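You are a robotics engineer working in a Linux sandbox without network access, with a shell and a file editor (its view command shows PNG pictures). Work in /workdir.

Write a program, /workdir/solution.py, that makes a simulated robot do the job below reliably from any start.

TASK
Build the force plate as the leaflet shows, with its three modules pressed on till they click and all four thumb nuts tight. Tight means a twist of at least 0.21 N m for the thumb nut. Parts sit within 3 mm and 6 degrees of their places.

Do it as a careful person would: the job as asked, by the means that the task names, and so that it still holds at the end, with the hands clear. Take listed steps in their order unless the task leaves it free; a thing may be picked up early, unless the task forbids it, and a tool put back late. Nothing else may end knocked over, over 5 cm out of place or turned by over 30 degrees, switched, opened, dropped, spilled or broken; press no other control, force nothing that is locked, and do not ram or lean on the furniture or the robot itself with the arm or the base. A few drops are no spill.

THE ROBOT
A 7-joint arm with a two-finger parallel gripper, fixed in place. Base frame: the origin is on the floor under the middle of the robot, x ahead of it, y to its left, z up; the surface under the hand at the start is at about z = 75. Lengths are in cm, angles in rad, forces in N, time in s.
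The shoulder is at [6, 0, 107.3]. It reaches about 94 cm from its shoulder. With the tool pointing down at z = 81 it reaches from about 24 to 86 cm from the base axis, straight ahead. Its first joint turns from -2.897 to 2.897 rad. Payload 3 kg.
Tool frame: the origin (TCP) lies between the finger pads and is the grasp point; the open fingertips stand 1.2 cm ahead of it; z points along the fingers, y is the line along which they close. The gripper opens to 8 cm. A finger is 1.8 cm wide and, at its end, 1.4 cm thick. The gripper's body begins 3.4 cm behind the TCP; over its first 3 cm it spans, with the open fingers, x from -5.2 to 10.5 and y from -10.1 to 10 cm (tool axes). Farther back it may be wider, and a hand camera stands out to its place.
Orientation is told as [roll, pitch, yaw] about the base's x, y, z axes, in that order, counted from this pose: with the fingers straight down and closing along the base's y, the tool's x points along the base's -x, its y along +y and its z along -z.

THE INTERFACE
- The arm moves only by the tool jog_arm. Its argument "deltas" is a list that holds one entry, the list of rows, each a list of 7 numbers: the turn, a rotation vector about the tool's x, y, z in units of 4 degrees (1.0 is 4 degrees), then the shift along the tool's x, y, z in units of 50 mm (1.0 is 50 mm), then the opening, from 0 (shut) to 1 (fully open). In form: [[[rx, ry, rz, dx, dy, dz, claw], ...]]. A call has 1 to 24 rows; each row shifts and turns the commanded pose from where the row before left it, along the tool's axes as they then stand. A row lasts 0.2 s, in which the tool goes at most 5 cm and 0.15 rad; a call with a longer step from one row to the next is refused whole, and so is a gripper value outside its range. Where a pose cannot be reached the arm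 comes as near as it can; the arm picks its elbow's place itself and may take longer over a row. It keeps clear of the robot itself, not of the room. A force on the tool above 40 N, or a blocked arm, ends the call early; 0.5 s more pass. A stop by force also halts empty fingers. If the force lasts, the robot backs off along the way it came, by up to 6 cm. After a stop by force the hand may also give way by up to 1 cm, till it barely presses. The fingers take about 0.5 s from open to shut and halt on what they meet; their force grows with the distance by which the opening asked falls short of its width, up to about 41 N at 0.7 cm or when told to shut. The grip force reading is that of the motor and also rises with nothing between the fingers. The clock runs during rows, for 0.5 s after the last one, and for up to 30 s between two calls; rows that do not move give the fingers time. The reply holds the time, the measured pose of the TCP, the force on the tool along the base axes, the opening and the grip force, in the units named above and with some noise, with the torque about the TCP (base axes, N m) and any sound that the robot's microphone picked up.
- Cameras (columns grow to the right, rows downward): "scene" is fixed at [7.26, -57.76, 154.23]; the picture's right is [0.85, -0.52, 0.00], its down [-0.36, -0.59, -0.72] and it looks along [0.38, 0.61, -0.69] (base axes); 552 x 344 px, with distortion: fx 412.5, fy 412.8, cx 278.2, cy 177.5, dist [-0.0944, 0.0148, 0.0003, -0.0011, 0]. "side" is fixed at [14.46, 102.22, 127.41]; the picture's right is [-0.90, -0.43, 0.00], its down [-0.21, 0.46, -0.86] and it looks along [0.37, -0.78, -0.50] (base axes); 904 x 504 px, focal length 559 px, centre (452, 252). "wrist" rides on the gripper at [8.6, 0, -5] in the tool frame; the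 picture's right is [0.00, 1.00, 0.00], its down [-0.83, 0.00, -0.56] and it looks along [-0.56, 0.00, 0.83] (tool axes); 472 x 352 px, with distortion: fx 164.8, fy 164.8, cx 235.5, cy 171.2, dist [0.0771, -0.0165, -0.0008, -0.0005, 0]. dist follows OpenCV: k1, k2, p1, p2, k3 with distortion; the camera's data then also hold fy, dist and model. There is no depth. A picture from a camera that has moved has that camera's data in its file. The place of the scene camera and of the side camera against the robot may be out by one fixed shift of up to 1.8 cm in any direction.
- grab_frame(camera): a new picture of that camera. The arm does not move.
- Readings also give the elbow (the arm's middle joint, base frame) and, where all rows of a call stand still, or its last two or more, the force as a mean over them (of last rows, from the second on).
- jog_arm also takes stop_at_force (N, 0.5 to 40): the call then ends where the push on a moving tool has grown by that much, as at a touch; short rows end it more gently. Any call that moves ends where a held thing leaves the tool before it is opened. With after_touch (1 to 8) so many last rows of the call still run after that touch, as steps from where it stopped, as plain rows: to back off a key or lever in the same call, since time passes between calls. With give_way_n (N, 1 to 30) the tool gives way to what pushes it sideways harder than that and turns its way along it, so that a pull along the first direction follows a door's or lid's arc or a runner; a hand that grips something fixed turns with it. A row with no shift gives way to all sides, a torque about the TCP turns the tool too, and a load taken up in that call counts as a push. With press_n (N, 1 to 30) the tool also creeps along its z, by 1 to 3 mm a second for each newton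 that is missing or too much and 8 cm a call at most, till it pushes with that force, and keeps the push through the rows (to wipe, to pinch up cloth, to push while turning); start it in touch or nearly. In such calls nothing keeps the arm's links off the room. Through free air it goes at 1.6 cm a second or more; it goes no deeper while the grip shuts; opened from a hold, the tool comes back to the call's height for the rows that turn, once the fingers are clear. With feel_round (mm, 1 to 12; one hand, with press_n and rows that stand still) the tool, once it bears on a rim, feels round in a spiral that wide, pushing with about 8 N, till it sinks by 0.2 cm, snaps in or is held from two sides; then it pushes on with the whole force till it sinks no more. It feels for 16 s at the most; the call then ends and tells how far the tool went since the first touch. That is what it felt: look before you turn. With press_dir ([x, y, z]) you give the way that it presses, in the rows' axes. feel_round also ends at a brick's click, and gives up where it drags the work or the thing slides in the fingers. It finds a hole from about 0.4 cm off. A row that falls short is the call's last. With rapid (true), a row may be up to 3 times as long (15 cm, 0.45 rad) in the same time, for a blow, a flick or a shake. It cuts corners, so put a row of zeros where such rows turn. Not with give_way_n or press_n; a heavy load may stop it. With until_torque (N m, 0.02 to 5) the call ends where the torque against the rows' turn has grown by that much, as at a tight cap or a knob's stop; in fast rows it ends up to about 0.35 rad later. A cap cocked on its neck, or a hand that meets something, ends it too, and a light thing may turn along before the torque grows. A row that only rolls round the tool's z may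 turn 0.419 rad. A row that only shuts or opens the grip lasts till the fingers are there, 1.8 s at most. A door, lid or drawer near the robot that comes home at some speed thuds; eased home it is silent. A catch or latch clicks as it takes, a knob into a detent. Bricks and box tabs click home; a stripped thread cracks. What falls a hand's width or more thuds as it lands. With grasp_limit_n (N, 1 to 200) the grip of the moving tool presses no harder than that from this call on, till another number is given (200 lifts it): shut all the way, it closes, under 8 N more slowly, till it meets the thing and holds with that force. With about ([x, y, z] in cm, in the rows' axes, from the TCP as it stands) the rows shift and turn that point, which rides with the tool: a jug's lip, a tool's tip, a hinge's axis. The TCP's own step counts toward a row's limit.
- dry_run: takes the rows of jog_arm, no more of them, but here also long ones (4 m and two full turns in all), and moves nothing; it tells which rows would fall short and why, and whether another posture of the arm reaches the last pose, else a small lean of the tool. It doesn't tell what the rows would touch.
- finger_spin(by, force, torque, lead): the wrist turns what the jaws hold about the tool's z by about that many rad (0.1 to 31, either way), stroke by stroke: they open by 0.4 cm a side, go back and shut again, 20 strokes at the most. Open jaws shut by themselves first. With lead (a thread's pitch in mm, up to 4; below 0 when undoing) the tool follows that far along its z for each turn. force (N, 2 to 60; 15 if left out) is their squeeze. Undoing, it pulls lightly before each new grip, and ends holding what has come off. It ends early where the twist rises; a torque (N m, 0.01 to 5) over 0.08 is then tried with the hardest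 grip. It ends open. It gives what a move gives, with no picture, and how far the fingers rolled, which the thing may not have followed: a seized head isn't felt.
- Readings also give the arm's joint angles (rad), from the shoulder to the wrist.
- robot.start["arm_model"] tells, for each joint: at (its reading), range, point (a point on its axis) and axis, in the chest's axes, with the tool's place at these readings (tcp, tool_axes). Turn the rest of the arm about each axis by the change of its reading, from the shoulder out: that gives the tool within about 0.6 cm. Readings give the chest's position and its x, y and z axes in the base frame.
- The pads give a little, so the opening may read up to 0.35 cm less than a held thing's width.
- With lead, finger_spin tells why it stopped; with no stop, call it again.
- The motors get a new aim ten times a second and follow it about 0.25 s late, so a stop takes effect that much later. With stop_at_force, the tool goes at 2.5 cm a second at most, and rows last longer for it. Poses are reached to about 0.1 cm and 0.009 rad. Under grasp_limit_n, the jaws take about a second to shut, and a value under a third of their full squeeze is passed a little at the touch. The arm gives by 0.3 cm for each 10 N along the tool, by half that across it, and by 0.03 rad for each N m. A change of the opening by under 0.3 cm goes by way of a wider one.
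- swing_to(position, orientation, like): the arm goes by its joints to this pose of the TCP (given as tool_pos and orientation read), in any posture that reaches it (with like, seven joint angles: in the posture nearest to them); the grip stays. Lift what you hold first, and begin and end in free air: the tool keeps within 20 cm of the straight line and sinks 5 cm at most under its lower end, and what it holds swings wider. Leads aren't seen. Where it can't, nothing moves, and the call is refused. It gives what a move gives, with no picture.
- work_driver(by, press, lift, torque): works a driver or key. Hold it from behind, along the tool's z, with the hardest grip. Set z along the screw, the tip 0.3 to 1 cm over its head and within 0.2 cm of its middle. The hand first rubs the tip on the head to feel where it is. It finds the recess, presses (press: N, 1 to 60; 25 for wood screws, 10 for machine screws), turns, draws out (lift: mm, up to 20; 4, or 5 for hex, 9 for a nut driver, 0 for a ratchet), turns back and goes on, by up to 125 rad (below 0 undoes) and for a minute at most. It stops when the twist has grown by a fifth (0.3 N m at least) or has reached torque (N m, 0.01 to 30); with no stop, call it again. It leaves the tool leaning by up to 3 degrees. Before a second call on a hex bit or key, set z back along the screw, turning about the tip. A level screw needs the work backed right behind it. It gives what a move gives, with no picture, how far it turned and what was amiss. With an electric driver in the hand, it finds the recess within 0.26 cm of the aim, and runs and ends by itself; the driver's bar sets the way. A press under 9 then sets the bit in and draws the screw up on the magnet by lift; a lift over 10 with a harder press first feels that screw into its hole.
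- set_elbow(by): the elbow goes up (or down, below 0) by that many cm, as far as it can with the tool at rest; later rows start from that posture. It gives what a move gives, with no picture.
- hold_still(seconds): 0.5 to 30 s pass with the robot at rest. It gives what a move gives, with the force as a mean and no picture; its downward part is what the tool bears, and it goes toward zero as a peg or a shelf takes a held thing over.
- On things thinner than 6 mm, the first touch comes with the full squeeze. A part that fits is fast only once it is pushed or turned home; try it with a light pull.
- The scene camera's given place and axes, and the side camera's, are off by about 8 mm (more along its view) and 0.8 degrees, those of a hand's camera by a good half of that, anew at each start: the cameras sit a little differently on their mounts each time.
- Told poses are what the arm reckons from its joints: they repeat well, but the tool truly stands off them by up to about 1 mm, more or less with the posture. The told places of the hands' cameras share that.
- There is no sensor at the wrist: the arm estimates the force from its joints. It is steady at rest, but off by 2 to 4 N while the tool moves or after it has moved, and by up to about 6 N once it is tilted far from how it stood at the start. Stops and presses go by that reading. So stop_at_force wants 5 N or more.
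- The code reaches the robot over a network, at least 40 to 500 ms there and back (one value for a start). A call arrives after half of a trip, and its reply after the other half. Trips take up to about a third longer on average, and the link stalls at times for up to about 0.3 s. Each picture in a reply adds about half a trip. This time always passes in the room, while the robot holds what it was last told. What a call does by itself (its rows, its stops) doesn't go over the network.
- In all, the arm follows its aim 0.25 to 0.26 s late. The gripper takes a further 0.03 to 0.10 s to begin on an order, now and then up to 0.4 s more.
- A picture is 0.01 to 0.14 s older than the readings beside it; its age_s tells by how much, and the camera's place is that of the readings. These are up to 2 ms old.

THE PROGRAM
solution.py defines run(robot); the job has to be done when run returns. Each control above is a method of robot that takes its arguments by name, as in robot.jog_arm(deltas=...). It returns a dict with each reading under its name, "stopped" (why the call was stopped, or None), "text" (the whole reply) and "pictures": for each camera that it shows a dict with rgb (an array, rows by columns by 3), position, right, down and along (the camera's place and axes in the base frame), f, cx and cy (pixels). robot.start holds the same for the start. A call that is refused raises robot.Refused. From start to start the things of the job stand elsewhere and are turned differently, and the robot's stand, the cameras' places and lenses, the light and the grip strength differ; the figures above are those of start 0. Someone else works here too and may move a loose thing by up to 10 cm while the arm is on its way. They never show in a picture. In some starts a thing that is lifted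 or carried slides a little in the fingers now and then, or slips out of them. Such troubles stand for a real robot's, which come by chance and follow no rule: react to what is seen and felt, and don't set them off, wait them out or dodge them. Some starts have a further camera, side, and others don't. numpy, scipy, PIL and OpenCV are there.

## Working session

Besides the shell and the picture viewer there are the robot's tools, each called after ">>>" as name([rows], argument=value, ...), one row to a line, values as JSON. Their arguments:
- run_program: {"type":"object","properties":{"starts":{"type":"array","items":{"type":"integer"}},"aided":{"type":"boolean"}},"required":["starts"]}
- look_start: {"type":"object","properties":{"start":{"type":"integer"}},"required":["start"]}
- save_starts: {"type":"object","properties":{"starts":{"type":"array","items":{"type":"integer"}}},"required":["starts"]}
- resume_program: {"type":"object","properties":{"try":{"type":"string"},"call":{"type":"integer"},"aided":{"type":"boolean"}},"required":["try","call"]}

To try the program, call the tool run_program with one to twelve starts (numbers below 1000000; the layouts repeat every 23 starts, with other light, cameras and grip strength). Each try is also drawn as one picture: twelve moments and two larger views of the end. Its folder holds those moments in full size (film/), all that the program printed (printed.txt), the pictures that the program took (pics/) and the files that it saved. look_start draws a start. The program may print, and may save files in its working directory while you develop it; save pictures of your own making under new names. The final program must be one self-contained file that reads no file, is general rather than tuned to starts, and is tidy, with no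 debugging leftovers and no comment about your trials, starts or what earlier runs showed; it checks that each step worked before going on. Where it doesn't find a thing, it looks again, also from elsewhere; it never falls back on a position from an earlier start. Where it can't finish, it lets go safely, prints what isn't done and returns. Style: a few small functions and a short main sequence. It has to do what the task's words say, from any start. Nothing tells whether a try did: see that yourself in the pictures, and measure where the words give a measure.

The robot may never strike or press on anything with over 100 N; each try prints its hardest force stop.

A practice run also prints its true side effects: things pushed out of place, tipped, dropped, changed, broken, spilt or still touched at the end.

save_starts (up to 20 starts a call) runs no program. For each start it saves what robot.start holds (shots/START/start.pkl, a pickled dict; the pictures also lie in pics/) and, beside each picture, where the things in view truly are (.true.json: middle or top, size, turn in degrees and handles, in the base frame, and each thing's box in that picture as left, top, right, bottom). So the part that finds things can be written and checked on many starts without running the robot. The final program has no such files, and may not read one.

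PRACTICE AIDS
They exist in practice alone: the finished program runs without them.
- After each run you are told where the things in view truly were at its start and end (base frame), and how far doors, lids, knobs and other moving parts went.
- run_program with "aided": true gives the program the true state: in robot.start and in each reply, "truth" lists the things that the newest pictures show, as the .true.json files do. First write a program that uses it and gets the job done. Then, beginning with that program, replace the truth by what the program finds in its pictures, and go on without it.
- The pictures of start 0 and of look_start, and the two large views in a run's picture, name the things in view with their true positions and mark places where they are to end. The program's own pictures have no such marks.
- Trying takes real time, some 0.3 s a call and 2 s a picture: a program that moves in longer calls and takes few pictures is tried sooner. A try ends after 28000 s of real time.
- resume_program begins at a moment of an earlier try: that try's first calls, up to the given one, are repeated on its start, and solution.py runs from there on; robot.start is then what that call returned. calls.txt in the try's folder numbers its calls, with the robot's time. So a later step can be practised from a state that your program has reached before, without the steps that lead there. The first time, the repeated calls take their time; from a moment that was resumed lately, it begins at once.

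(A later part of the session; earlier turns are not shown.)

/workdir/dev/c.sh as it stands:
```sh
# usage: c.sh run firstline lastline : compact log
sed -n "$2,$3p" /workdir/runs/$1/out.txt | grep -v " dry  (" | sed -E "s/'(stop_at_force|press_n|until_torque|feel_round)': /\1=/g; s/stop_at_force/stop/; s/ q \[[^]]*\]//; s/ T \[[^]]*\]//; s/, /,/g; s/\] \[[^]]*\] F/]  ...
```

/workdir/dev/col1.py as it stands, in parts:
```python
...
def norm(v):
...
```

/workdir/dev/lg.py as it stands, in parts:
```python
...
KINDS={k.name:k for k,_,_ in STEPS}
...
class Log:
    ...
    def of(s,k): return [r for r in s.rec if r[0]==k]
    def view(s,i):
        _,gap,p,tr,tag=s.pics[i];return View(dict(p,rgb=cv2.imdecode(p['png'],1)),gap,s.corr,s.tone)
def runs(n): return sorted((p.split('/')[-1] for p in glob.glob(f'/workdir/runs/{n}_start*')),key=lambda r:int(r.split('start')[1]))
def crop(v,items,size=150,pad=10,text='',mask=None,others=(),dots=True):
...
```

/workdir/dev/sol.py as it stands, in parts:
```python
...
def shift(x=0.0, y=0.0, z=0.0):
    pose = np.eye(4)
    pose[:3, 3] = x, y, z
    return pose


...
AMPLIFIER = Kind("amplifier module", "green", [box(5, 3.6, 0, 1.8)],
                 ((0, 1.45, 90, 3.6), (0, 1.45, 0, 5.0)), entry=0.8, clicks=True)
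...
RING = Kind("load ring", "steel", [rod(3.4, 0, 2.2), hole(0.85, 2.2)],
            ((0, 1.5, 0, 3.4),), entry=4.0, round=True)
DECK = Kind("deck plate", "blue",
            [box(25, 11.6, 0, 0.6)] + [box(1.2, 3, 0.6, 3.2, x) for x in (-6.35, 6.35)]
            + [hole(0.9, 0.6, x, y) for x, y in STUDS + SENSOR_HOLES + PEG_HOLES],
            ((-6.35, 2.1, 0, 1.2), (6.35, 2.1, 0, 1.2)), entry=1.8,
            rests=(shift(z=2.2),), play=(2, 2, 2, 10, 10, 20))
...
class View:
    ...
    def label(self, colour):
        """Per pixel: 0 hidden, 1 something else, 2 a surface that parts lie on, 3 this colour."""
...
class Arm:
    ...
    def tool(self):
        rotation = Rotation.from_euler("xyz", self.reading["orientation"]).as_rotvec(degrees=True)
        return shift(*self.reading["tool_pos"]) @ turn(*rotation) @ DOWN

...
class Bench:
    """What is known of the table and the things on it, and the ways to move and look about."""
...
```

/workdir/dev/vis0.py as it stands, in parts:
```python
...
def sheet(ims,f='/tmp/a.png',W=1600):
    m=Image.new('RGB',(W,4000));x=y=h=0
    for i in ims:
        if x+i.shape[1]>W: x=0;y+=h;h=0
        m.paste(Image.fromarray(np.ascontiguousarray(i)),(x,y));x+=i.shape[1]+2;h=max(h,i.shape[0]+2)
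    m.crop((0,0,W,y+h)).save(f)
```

```bash
cd /workdir && bash dev/c.sh 016_start1 636 653; echo; sed -n 599,622p runs/016_start28/out.txt | grep -v dry | sed 's/, /,/g' | cut -c1-300; echo; bash dev/c.sh 016_start37 283 299; bash dev/c.sh 016_start37 414 431; bash dev/c.sh 016_start37 462 479
```

```text
HELD thumb nut sup 0.86 0.88 move [-0.02,-0.01,0.01] [0.17,-0.38,-0.0]
HOST deck plate [0.81,0.79] [0.0,-0.04,0.05,-0.03,0.01,0.13]
 #470 1 [47.7,37.02,82.16] F [0.1,1.1,-0.2] g 2.96 20.6 
 #471 3 {stop=7} [47.77,37.08,81.59] F [-0.7,0.8,0.1] g 2.96 21.0 @ 3: FORCE 
 short 0.21
 #472 4 {press_n=9} [47.77,37.06,81.54] F [-0.9,-0.2,8.0] g 2.96 20.9 
 #473 1 [47.76,37.05,81.55] F [-1.5,0.4,2.6] g 2.96 21.0 
 #474 1 [47.75,37.04,81.42] F [-0.6,1.3,-0.1] g 3.88 0.1 
 #475 3 [47.76,36.99,86.38] F [-0.7,0.8,0.4] g 3.88 0.0 
P77 
HOST deck plate [0.85,0.85] [-0.03,0.03,0.02,0.02,0.02,-0.05]
PROUD thumb nut None [0.1,0.16,0.13]
 #478 15 [51.58,37.33,88.23] F [-1.0,0.0,1.0] g 7.99 0.0 
P78 
HOST deck plate [0.91,0.92] [0.04,0.01,0.04,0.03,-0.06,-0.07]
PROUD thumb nut None [0.28,0.28,0.28]
PRINT thumb nut: it is not seen in its place; trying again

TIGHTEN 8 thumb nut t 810.5 real 1316 call 446
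 #448 21  816.9 [56.11,40.85,83.29] [0.001,-0.007,-2.461] F [-0.5,-0.1,0.4] T [0.23,0.08,0.14] g 3.81 0.2 q [0.2,1.8,-0.2,0.7,-3.0]   (2.3s)
 #449 6 {'stop_at_force': 10} 818.9 [56.11,40.8,80.41] [0.001,-0.007,-2.461] F [-0.6,-0.5,1.2] T [-0.01,-0.28,0.1] g 3.82 1.2 q [0.2,1.8,-0.2,0.7,-3.0]   (3.8s)
  short -0.09
 #450 1  824.8 [56.56,40.22,80.43] [0.003,-0.007,-2.466] F [7.6,-9.0,0.5] T [-0.1,0.0,-0.04] g 2.31 42.3 q [0.2,1.8,-0.2,0.7,-3.0]   (21.9s)
 #451 12 {'until_torque': 0.3} 827.0 [56.04,39.88,80.42] [0.0,-0.005,2.615] F [1.2,-1.3,0.9] T [0.12,0.21,0.04] g 2.31 41.8 q [-0.0,1.8,0.1,0.6,-2.0] stopped in row 4: the torque grew by the amount asked  (8.9s)
 #452 1  828.1 [56.01,39.9,80.32] [0.0,-0.005,2.613] F [0.8,-0.2,-0.5] T [0.08,0.28,0.08] g 3.81 0.1 q [-0.0,1.8,0.1,0.6,-2.0]   (2.9s)
 #453 3  829.7 [56.09,39.96,80.38] [0.0,-0.003,-2.466] F [-1.2,1.8,0.5] T [-0.05,0.02,-0.09] g 3.81 0.1 q [0.2,1.8,-0.2,0.6,-3.0]   (1.5s)
 #454 1  830.7 [56.05,40.91,80.48] [-0.002,-0.005,-2.461] F [0.2,-0.1,-0.1] T [0.08,0.03,0.0] g 3.81 0.1 q [0.2,1.8,-0.2,0.7,-3.0]   (1.5s)
 #455 1  832.0 [56.1,40.87,80.5] [0.0,-0.003,-2.463] F [1.2,-1.1,-0.5] T [-0.14,-0.15,-0.03] g 0.73 41.7 q [0.2,1.8,-0.2,0.7,-3.0]   (3.0s)
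 #456 12 {'until_torque': 0.3} 836.5 [56.04,40.72,80.44] [-0.004,0.004,-0.894] F [-2.2,-3.4,1.2] T [0.31,0.09,-0.07] g 0.74 42.0 q [-0.7,1.8,0.7,0.8,1.1]  {'heard': 'thud'} (12.2s)
 #457 1  838.2 [56.03,40.72,80.44] [0.0,0.004,-0.899] F [1.0,0.1,-1.0] T [0.29,0.25,-0.02] g 3.83 0.0 q [-0.7,1.8,0.7,0.8,1.1]   (2.9s)
 #458 12  841.6 [56.09,40.88,80.42] [0.0,-0.003,-2.447] F [-0.8,-0.1,2.0] T [0.05,0.02,0.12] g 3.83 0.0 q [0.2,1.8,-0.2,0.7,-3.0]   (3.0s)
 #459 1  842.7 [56.04,40.99,80.43] [0.0,-0.003,-2.452] F [-0.5,0.4,1.9] T [0.03,0.0,0.18] g 3.83 0.1 q [0.2,1.8,-0.2,0.7,-3.0]   (1.0s)
 #460 1  843.9 [56.15,40.86,80.41] [0.0,-0.003,-2.454] F [0.1,-1.8,2.4] T [0.03,0.04,0.13] g 0.74 42.7 q [0.2,1.8,-0.2,0.7,-3.0]   (1.9s)
 #461 12 {'until_torque': 0.3} 847.2 [56.07,40.62,80.4] [0.0,-0.002,-0.892] F [-5.8,-9.7,3.8] T [0.18,-0.14,-0.04] g 0.74 42.1 q [-0.7,1.8,0.7,0.8,1.1]   (8.6s)
 #462 1  848.9 [56.09,40.66,80.43] [0.002,-0.003,-0.894] F [-0.5,0.2,0.1] T [0.15,0.06,0.08] g 3.83 0.0 q [-0.7,1.8,0.7,0.8,1.2]   (2.6s)
 #463 12  851.2 [56.09,40.95,80.29] [0.0,0.007,1.435] F [-0.9,1.3,-1.2] T [-0.2,0.07,0.13] g 3.83 0.0 q [-0.3,1.8,0.3,0.7,-0.9] stopped in row 8: the force on the tool passed its limit at 40 N (the readings are from after the stop)  (4.6s)
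 #464 17  855.4 [56.1,40.97,80.42] [0.0,-0.002,-2.452] F [-0.7,1.5,-0.2] T [0.17,0.06,0.07] g 3.83 0.0 q [0.2,1.8,-0.2,0.7,-3.0]   (4.4s)
 #465 1  856.6 [56.15,40.87,80.5] [0.0,-0.002,-2.458] F [-0.5,-1.7,0.0] T [0.14,-0.14,0.05] g 0.73 41.5 q [0.2,1.8,-0.2,0.7,-3.0]   (2.2s)
 #466 12 {'until_torque': 0.3} 860.3 [56.04,40.67,80.45] [-0.001,0.0,-0.897] F [-2.6,-10.1,3.2] T [0.11,0.1,-0.12] g 0.74 42.6 q [-0.7,1.8,0.7,0.8,1.2]   (8.7s)
 #467 1  862.6 [56.04,40.68,80.46] [0.002,-0.002,-0.902] F [0.1,2.3,0.6] T [0.0,0.06,-0.03] g 3.83 0.0 q [-0.7,1.8,0.7,0.8,1.2]   (5.2s)
 #468 12  865.8 [56.05,40.99,80.34] [0.0,-0.001,-2.443] F [-2.7,0.9,0.8] T [0.1,-0.14,0.12] g 3.83 0.1 q [0.2,1.8,-0.2,0.7,-3.0]   (3.0s)

 #191 1 [33.78,56.5,82.57] F [-0.2,0.6,-2.7] g 1.18 38.9 
 #192 8 {stop=7} [33.74,56.54,81.58] F [2.4,1.5,0.1] g 1.18 38.8 @ 7: FORCE 
 short 1.10
 #193 4 {press_n=9} [33.79,56.58,81.4] F [1.9,2.2,1.2] g 1.18 39.2 
 #194 1 [33.77,56.56,81.43] F [1.0,0.5,-1.3] g 1.18 38.9 
 #195 4 {press_n=10,feel_round=4} [33.68,56.51,80.66] F [-1.7,0.7,0.7] g 1.18 39.5 @ 4: SANK {'went': [-0.1,-0.09,-0.73]} 
 #196 1 [33.7,56.51,80.67] F [-0.6,0.9,3.9] g 2.09 0.1 
 #197 3 [33.74,56.49,85.69] F [-0.9,1.1,2.7] g 2.09 0.1 
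P53 
HOST base [0.78,0.76] [0.03,-0.0,-0.08,-0.05,-0.01,-0.15]
PROUD deck plate 0.41 [0.52,0.83,0.61]
 #200 15 [35.48,54.57,88.3] F [0.6,1.6,0.7] g 8.02 0.1 
P54 
HOST base [0.95,0.95] [-0.0,0.06,-0.02,0.06,0.05,-0.14]
PROUD deck plate 0.41 [0.96,0.96,0.96]
PRINT deck plate: it is not seen in its place; trying again
HELD thumb nut sup 0.86 0.87 move [-0.06,0.0,0.03] [0.13,-0.53,0.05]
HOST deck plate [0.94,0.93] [0.01,-0.02,0.1,0.0,-0.01,-0.01]
 #271 1 [49.08,47.74,82.33] F [-0.9,-1.0,1.7] g 2.93 39.3 
 #272 3 {stop=7} [49.14,47.75,81.73] F [-1.0,0.4,4.8] g 2.93 39.5 
 short 0.17
 #273 4 {press_n=9} [49.15,47.77,81.73] F [-2.0,-2.3,8.1] g 2.93 38.9 
 #274 1 [49.11,47.73,81.73] F [0.3,-0.5,3.7] g 2.93 39.3 
 #275 1 [49.08,47.71,81.61] F [-0.7,-0.5,2.2] g 3.84 0.1 
 #276 3 [49.02,47.64,86.57] F [-0.5,-0.1,0.6] g 3.84 0.0 
P74 
HOST deck plate [0.94,0.93] [-0.06,0.03,0.15,0.29,0.19,-0.04]
PROUD thumb nut None [0.21,0.27,0.29]
 #279 14 [45.09,46.67,88.21] F [-0.1,-0.3,2.9] g 7.98 0.1 
P75 
HOST deck plate [0.91,0.91] [0.08,-0.0,0.04,0.14,0.1,-0.03]
PROUD thumb nut None [0.33,0.38,0.38]
PRINT thumb nut: it is not seen in its place; trying again
HOST deck plate [0.89,0.89] [-0.02,0.0,0.08,0.05,0.11,0.13]
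 #298 2 [49.37,47.8,83.05] F [0.1,8.8,25.6] g 2.89 39.1 
 #299 6 {stop=7} [49.31,47.97,82.8] F [-0.2,0.7,2.4] g 2.85 39.1 @ 4: FORCE 
 short 1.25
 #300 4 {press_n=9} [49.25,47.94,82.08] F [-0.6,-0.3,1.7] g 2.85 38.6 
 #301 1 [49.25,47.94,82.33] F [-0.6,0.0,1.3] g 2.85 40.1 
 #302 4 {press_n=10,feel_round=4} [48.72,48.32,80.95] F [0.1,-0.4,1.8] g 2.85 38.8 @ 4: SANK {'went': [-0.55,0.31,-0.77]} 
 #303 1 [48.72,48.31,80.95] F [0.4,-0.6,1.2] g 3.76 0.0 
 #304 3 [48.74,48.28,85.99] F [0.7,1.2,2.5] g 3.76 0.1 
P81 
HOST deck plate [0.95,0.94] [-0.01,-0.06,0.1,0.04,-0.0,-0.15]
PROUD thumb nut [0.37,0.51,0.48]
TIGHTEN 6 thumb nut t 418.1 real 596 call 305
 #307 18 [49.02,47.86,83.43] F [0.8,0.4,1.6] g 3.76 0.0 
 #308 6 {stop=10} [48.85,48.08,81.01] F [-0.7,1.7,0.4] g 3.8 1.7 @ 6: FORCE 
 short 0.51
PRINT Stopped: the hand cannot get round a thumb nut. Not done: thumb nut,thumb nut,thumb nut,thumb nut,vibration sensor,vibration sensor,fence peg,fence peg,fence peg,fe
```

```bash
cd /workdir && sed -n '419,440p' runs/016_start31/out.txt | grep -v dry | sed 's/, /,/g' | cut -c1-190 | grep " 12 \| [2-9] "; grep -h "passed its" runs/016_start*/out.txt | sed 's/, /,/g' | cut -c1-190; cd dev; cat > t14.py <<'E'
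from lg import *
ims=[]
for run,name,n in (('016_start40','thumb nut',3),('016_start28','thumb nut',2),('016_start40','vibration sensor',2),('016_start40','fence peg',3)):
    L=Log(run);H=[r for r in L.of('held') if r[2]==name][1::2][:n]
    for r in H:
        v=L.view(r[1]);ims.append(crop(v,[(KINDS[name],v.tool@r[4])],size=320,pad=8,text='%d gap %.2f'%(r[1],L.pics[r[1]][1])))
sheet(ims)
E
rm -f /tmp/a.png; OMP_NUM_THREADS=1 python t14.py
```

```text
 #305 12 {'until_torque': 0.3} 491.5 [43.26,30.29,80.41] [-0.002,0.002,-0.885] F [-2.2,-3.4,1.6] T [0.04,-0.02,0.25] g 2.92 20.8 q [-0.6,2.4,0.6,0.4,1.2]   (14.2s)
 #307 12  496.1 [43.32,30.39,80.41] [-0.002,0.005,-2.449] F [-0.9,-1.2,0.6] T [0.13,0.05,-0.08] g 3.81 0.0 q [0.4,2.4,-0.3,0.4,-2.9]   (2.2s)
 #310 12 {'until_torque': 0.3} 500.7 [43.16,30.4,80.32] [-0.004,-0.004,1.747] F [-0.7,-1.1,0.4] T [0.05,0.2,0.08] g 2.89 20.8 q [-0.1,2.5,0.1,0.3,-1.1] stopped in row 7: the force on the too
 #312 6  503.9 [43.22,30.39,80.32] [0.004,0.003,-2.459] F [-0.4,0.2,0.2] T [0.03,0.09,-0.07] g 3.81 0.0 q [0.3,2.4,-0.3,0.4,-2.9]   (1.3s)
 #315 12 {'until_torque': 0.3} 507.7 [43.28,30.28,80.42] [0.003,-0.007,2.725] F [-4.9,-1.1,4.2] T [0.04,0.04,0.01] g 2.94 20.8 q [0.2,2.4,-0.1,0.4,-1.9] stopped in row 4: the torque grew by 
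 #317 3  510.1 [43.28,30.26,80.48] [-0.002,-0.004,-2.45] F [0.0,1.1,0.6] T [-0.18,0.03,-0.12] g 3.83 0.1 q [0.4,2.4,-0.4,0.4,-2.9]   (1.1s)
 #320 12 {'until_torque': 0.3} 515.5 [43.14,30.32,80.42] [0.005,0.002,1.531] F [-0.6,-1.1,0.5] T [0.09,0.05,-0.01] g 2.97 20.9 q [-0.1,2.4,0.1,0.4,-0.9] stopped in row 8: the force on the to
 #322 6  518.6 [43.13,30.28,80.35] [-0.007,-0.005,-2.454] F [-0.9,0.0,0.9] T [0.0,0.02,-0.11] g 3.75 0.1 q [0.4,2.4,-0.4,0.4,-2.9]   (1.4s)
 #325 12 {'until_torque': 0.3} 525.8 [43.28,30.19,80.38] [-0.003,0.0,-0.888] F [-2.8,-4.8,1.6] T [-0.06,0.04,0.2] g 2.89 20.9 q [-0.5,2.4,0.5,0.4,1.2]   (13.7s)
 #463 12  851.2 [56.09,40.95,80.29] [0.0,0.007,1.435] F [-0.9,1.3,-1.2] T [-0.2,0.07,0.13] g 3.83 0.0 q [-0.3,1.8,0.3,0.7,-0.9] stopped in row 8: the force on the tool passed its limit at 40
 #488 12  910.6 [55.94,40.93,80.3] [0.002,0.0,0.193] F [0.7,0.2,-1.1] T [-0.01,0.08,0.14] g 3.83 0.1 q [-0.5,1.8,0.5,0.7,0.2] stopped in row 5: the force on the tool passed its limit at 40 N
 #588 10 {'stop_at_force': 10} 954.6 [40.73,33.32,77.4] [0.072,-0.175,0.796] F [2.2,-0.1,0.8] T [-0.08,0.1,0.2] g 4.66 0.1 q [0.2,2.5,0.3,0.0,-0.3] stopped in row 10: the force on the tool p
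 #310 12 {'until_torque': 0.3} 500.7 [43.16,30.4,80.32] [-0.004,-0.004,1.747] F [-0.7,-1.1,0.4] T [0.05,0.2,0.08] g 2.89 20.8 q [-0.1,2.5,0.1,0.3,-1.1] stopped in row 7: the force on the too
 #320 12 {'until_torque': 0.3} 515.5 [43.14,30.32,80.42] [0.005,0.002,1.531] F [-0.6,-1.1,0.5] T [0.09,0.05,-0.01] g 2.97 20.9 q [-0.1,2.4,0.1,0.4,-0.9] stopped in row 8: the force on the to
 #435 12 {'until_torque': 0.3} 721.6 [51.37,30.28,80.53] [-0.002,-0.007,-0.166] F [-0.8,-0.3,1.7] T [-0.04,0.0,-0.3] g 2.92 20.8 q [-0.5,2.2,0.5,0.5,0.4] stopped in row 12: the force on the 
 #479 10 {'stop_at_force': 10} 795.5 [42.52,2.93,76.16] [0.003,0.002,1.04] F [-0.4,-0.2,2.6] T [0.08,0.1,0.01] g 4.48 0.2 q [-0.0,2.8,0.2,0.1,-1.1] stopped in row 10: the force on the tool p
 #521 12 {'until_torque': 0.3} 869.8 [42.03,8.94,80.22] [-0.005,0.007,-0.81] F [-6.0,-3.0,3.0] T [0.24,-0.07,-0.02] g 2.24 20.9 q [-0.9,2.7,0.9,0.4,0.4] stopped in row 12: the force on the t
 #287 12 {'until_torque': 0.3} 500.4 [36.69,34.28,80.44] [0.005,-0.007,0.64] F [-1.8,0.0,-0.9] T [-0.48,-0.62,-0.27] g 2.92 40.0 q [0.2,2.5,-0.2,0.3,0.3] stopped in row 10: the force on the 
```

View /tmp/a.png

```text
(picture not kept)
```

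```bash
cd /workdir/dev
cat > t15.py <<'E'
from lg import *
ims=[]
for run in runs(sys.argv[1]):
    L=None;state=0;n=-1
    for l in open(f'../runs/{run}/out.txt'):
        if ' PIC ' in l: n=int(l.split()[2])
        if 'slipped' in l or 'nut: it is not seen' in l: state=1;why=l.split()[-7][:4] if 'slipped' in l else 'fell'
        if state and l.startswith('EXAMINE'): p=np.array([float(a) for a in re.search(r'\[(.*)\]',l)[1].split()])
        if state and l.startswith('FOUND'):
            L=L or Log(run);v=L.view(n);m=re.search(r'\[(.*?)\]',l);state=0
            q=np.array([float(a) for a in m[1].split(',')]) if m else np.r_[p[:2],75]
            ims.append(crop(v,[(RING,shift(*q))],size=200,pad=22 if m else 130,dots=False,text='%s/%d %s d%.0f'%(run[9:],n,why,norm((p-q)[:2]))))
            if m: ims.append(crop(L.view(n+1),[(RING,shift(*q))],size=200,pad=22,dots=False))
sheet(ims)
E
rm -f /tmp/a.png; OMP_NUM_THREADS=1 python t15.py 016
```

```text
(no output)
```

View /tmp/a.png

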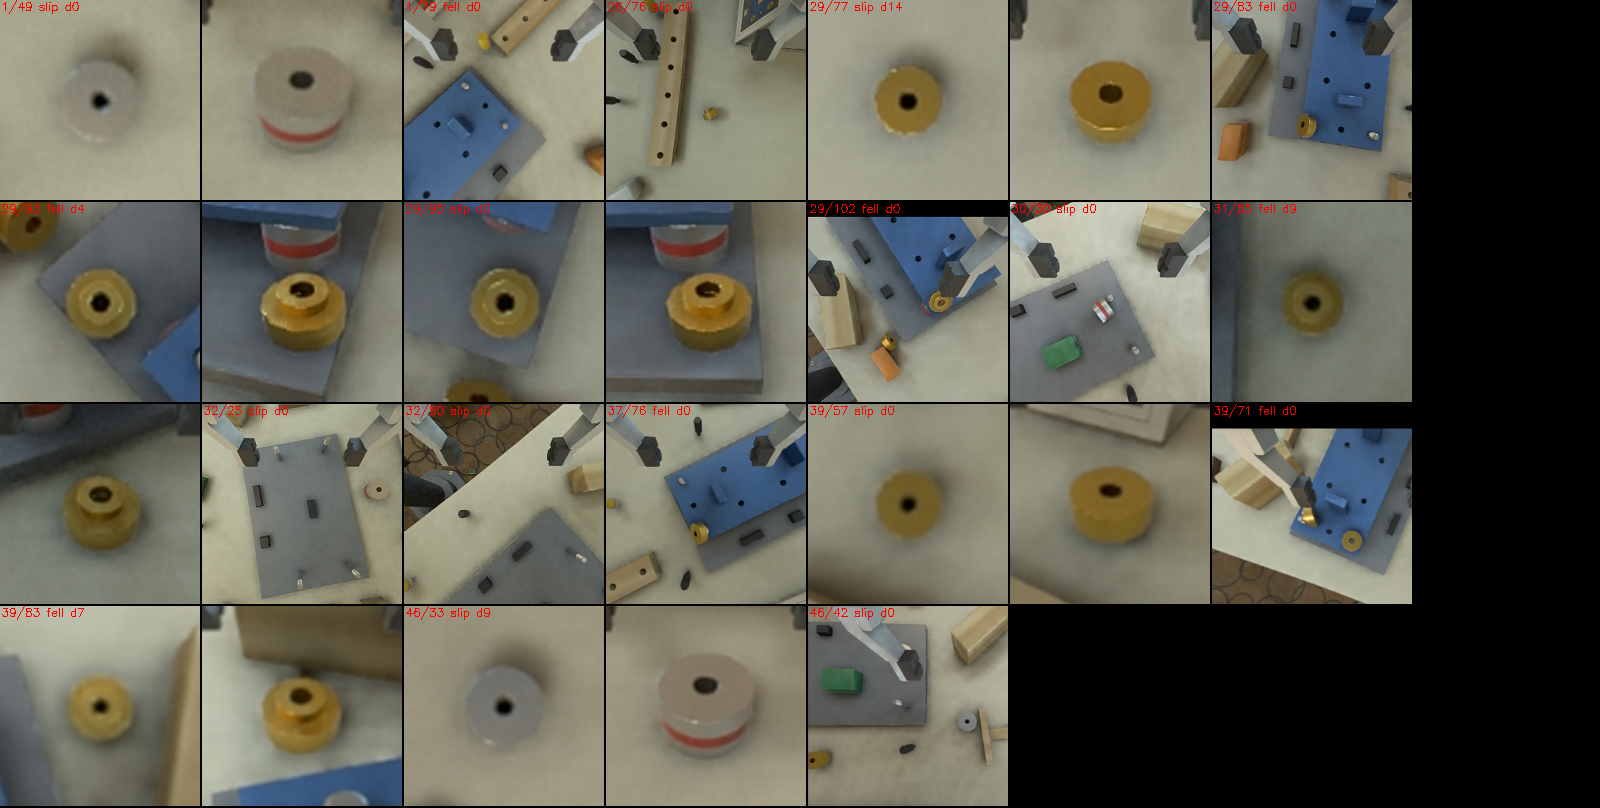

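```bash
cd /workdir && n=$(grep -n slipped runs/016_start46/out.txt | tail -1 | cut -d: -f1); bash dev/c.sh 016_start46 $n $((n+7)); n=$(grep -n "PLAN deck" runs/016_start35/out.txt | head -1 | cut -d: -f1); bash dev/c.sh 016_start35 $((n-1)) $((n+7)); grep -h "short" runs/016_start35/out.txt | tail -9 | tr '\n' ' '; grep -n "PLAN vib\|PLAN fen\|SCAN" runs/016_start40/out.txt; grep -B8 -A7 "no longer" runs/016_start{1,26,35}/out.txt | grep FOUND; cd dev; cat > t16.py <<'E'
from lg import *
ims=[]
L=Log('016_start40')
for i in (78,79,83,84,85,86,87,89,90):
    v=L.view(i);ims.append(crop(v,[(RING,shift(66,14,75))],size=200,pad=55,dots=False,text=str(i)))
b=Bench.__new__(Bench);b.base=L.base;b.built=[];b.leaflet=L.leaflet;b.top=L.of('scan')[-1][1]
for i in range(105,len(L.pics)):
    v=L.view(i)
    if norm(v.camera[:2,3]-(64,15))<13:
        ims.append(crop(v,[(RING,shift(64,15,75))],size=200,pad=25,dots=False,text=str(i)));ims.append(crop(v,[(RING,shift(64,15,75))],size=200,pad=25,dots=False,mask=v.label('black')/3))
L=Log('016_start35');r=[r for r in L.of('plan') if r[2]=='deck plate'][0]
ims.append(crop(L.view(r[1]+1),[(DECK,r[3])],size=400))
L=Log('016_start32')
for r in L.of('plan')[1:2]:
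    for k in (0,1): ims.append(crop(L.view(r[1]+k),[(AMPLIFIER,r[3])],size=400,dots=False))
L=Log('016_start46');v=L.view(42);ims.append(crop(v,[(RING,shift(64,36.3,75))],size=200,pad=25,mask=v.label('steel')/3))
sheet(ims)
E
rm -f /tmp/a.png; OMP_NUM_THREADS=1 python t16.py
```

```text
PRINT load ring: it slipped out of the fingers; trying again
TAKE 2 load ring t 186.0 real 242 call 145
EXAMINE load ring [61.2 25.4 84.2] real 242
 #147 7 [61.84,29.25,88.31] F [0.4,-2.2,-0.3] g 7.98 0.0 
P40 
 ident [(0.85,[64.0,36.3,76.1]),(0.17,[48.0,12.7,77.3]),(0.02,[48.8,16.0,77.3])]
FOUND deck plate [65.63,68.2,76.7] [1.3,6.7,55.4]
PLAN deck plate 28 cost [48.3,84.6,79.5,101.4,-15.9,-16.0] open 3.6 
 #186 13 [62.33,63.22,83.99] F [2.0,1.3,-3.1] g 3.62 0.0 
P51 
 #188 10 {stop=10} [62.21,63.19,81.65] F [0.3,0.6,-2.9] g 3.62 0.3 @ 9: FORCE 
 short 2.22
PRINT deck plate: something is in the way of the fingers; trying again
TAKE 5 deck plate t 291.8 real 362 call 188
  short 2.10   short 2.21   short 2.37   short 2.23   short 2.23   short 2.15   short 2.23   short 0.66   short 2.37 40:SCAN 0.0
783:PLAN vibration sensor 406 cost 0.9 [23.5, 78.5, 78.3, 129.9, -7.7, -6.4] open 3.2 
822:PLAN vibration sensor 40 cost 4.3 [14.0, 63.3, 76.4, 27.4, 4.6, -8.9] open 3.2 
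862:PLAN fence peg 80 cost 0.1 [37.0, 71.3, 77.9, 6.5, -0.0, -0.0] open 3.0 
896:PLAN fence peg 706 cost 0.0 [11.7, 40.9, 77.9, 47.9, -0.0, -0.0] open 3.0 
930:PLAN fence peg 781 cost 0.0 [5.9, 50.0, 77.9, 39.1, -0.0, 0.0] open 3.0 
992:SCAN 0.0
1090:SCAN 0.5
runs/016_start1/out.txt-FOUND amplifier module [56.58, 23.59, 75.0] [-0.0, 0.0, 3.9]
runs/016_start26/out.txt-FOUND amplifier module [61.42, 23.84, 75.0] [-0.0, 0.0, 108.5]
runs/016_start35/out.txt-FOUND load ring [45.91, 23.51, 75.0] [0.0, -0.0, -0.0]
```

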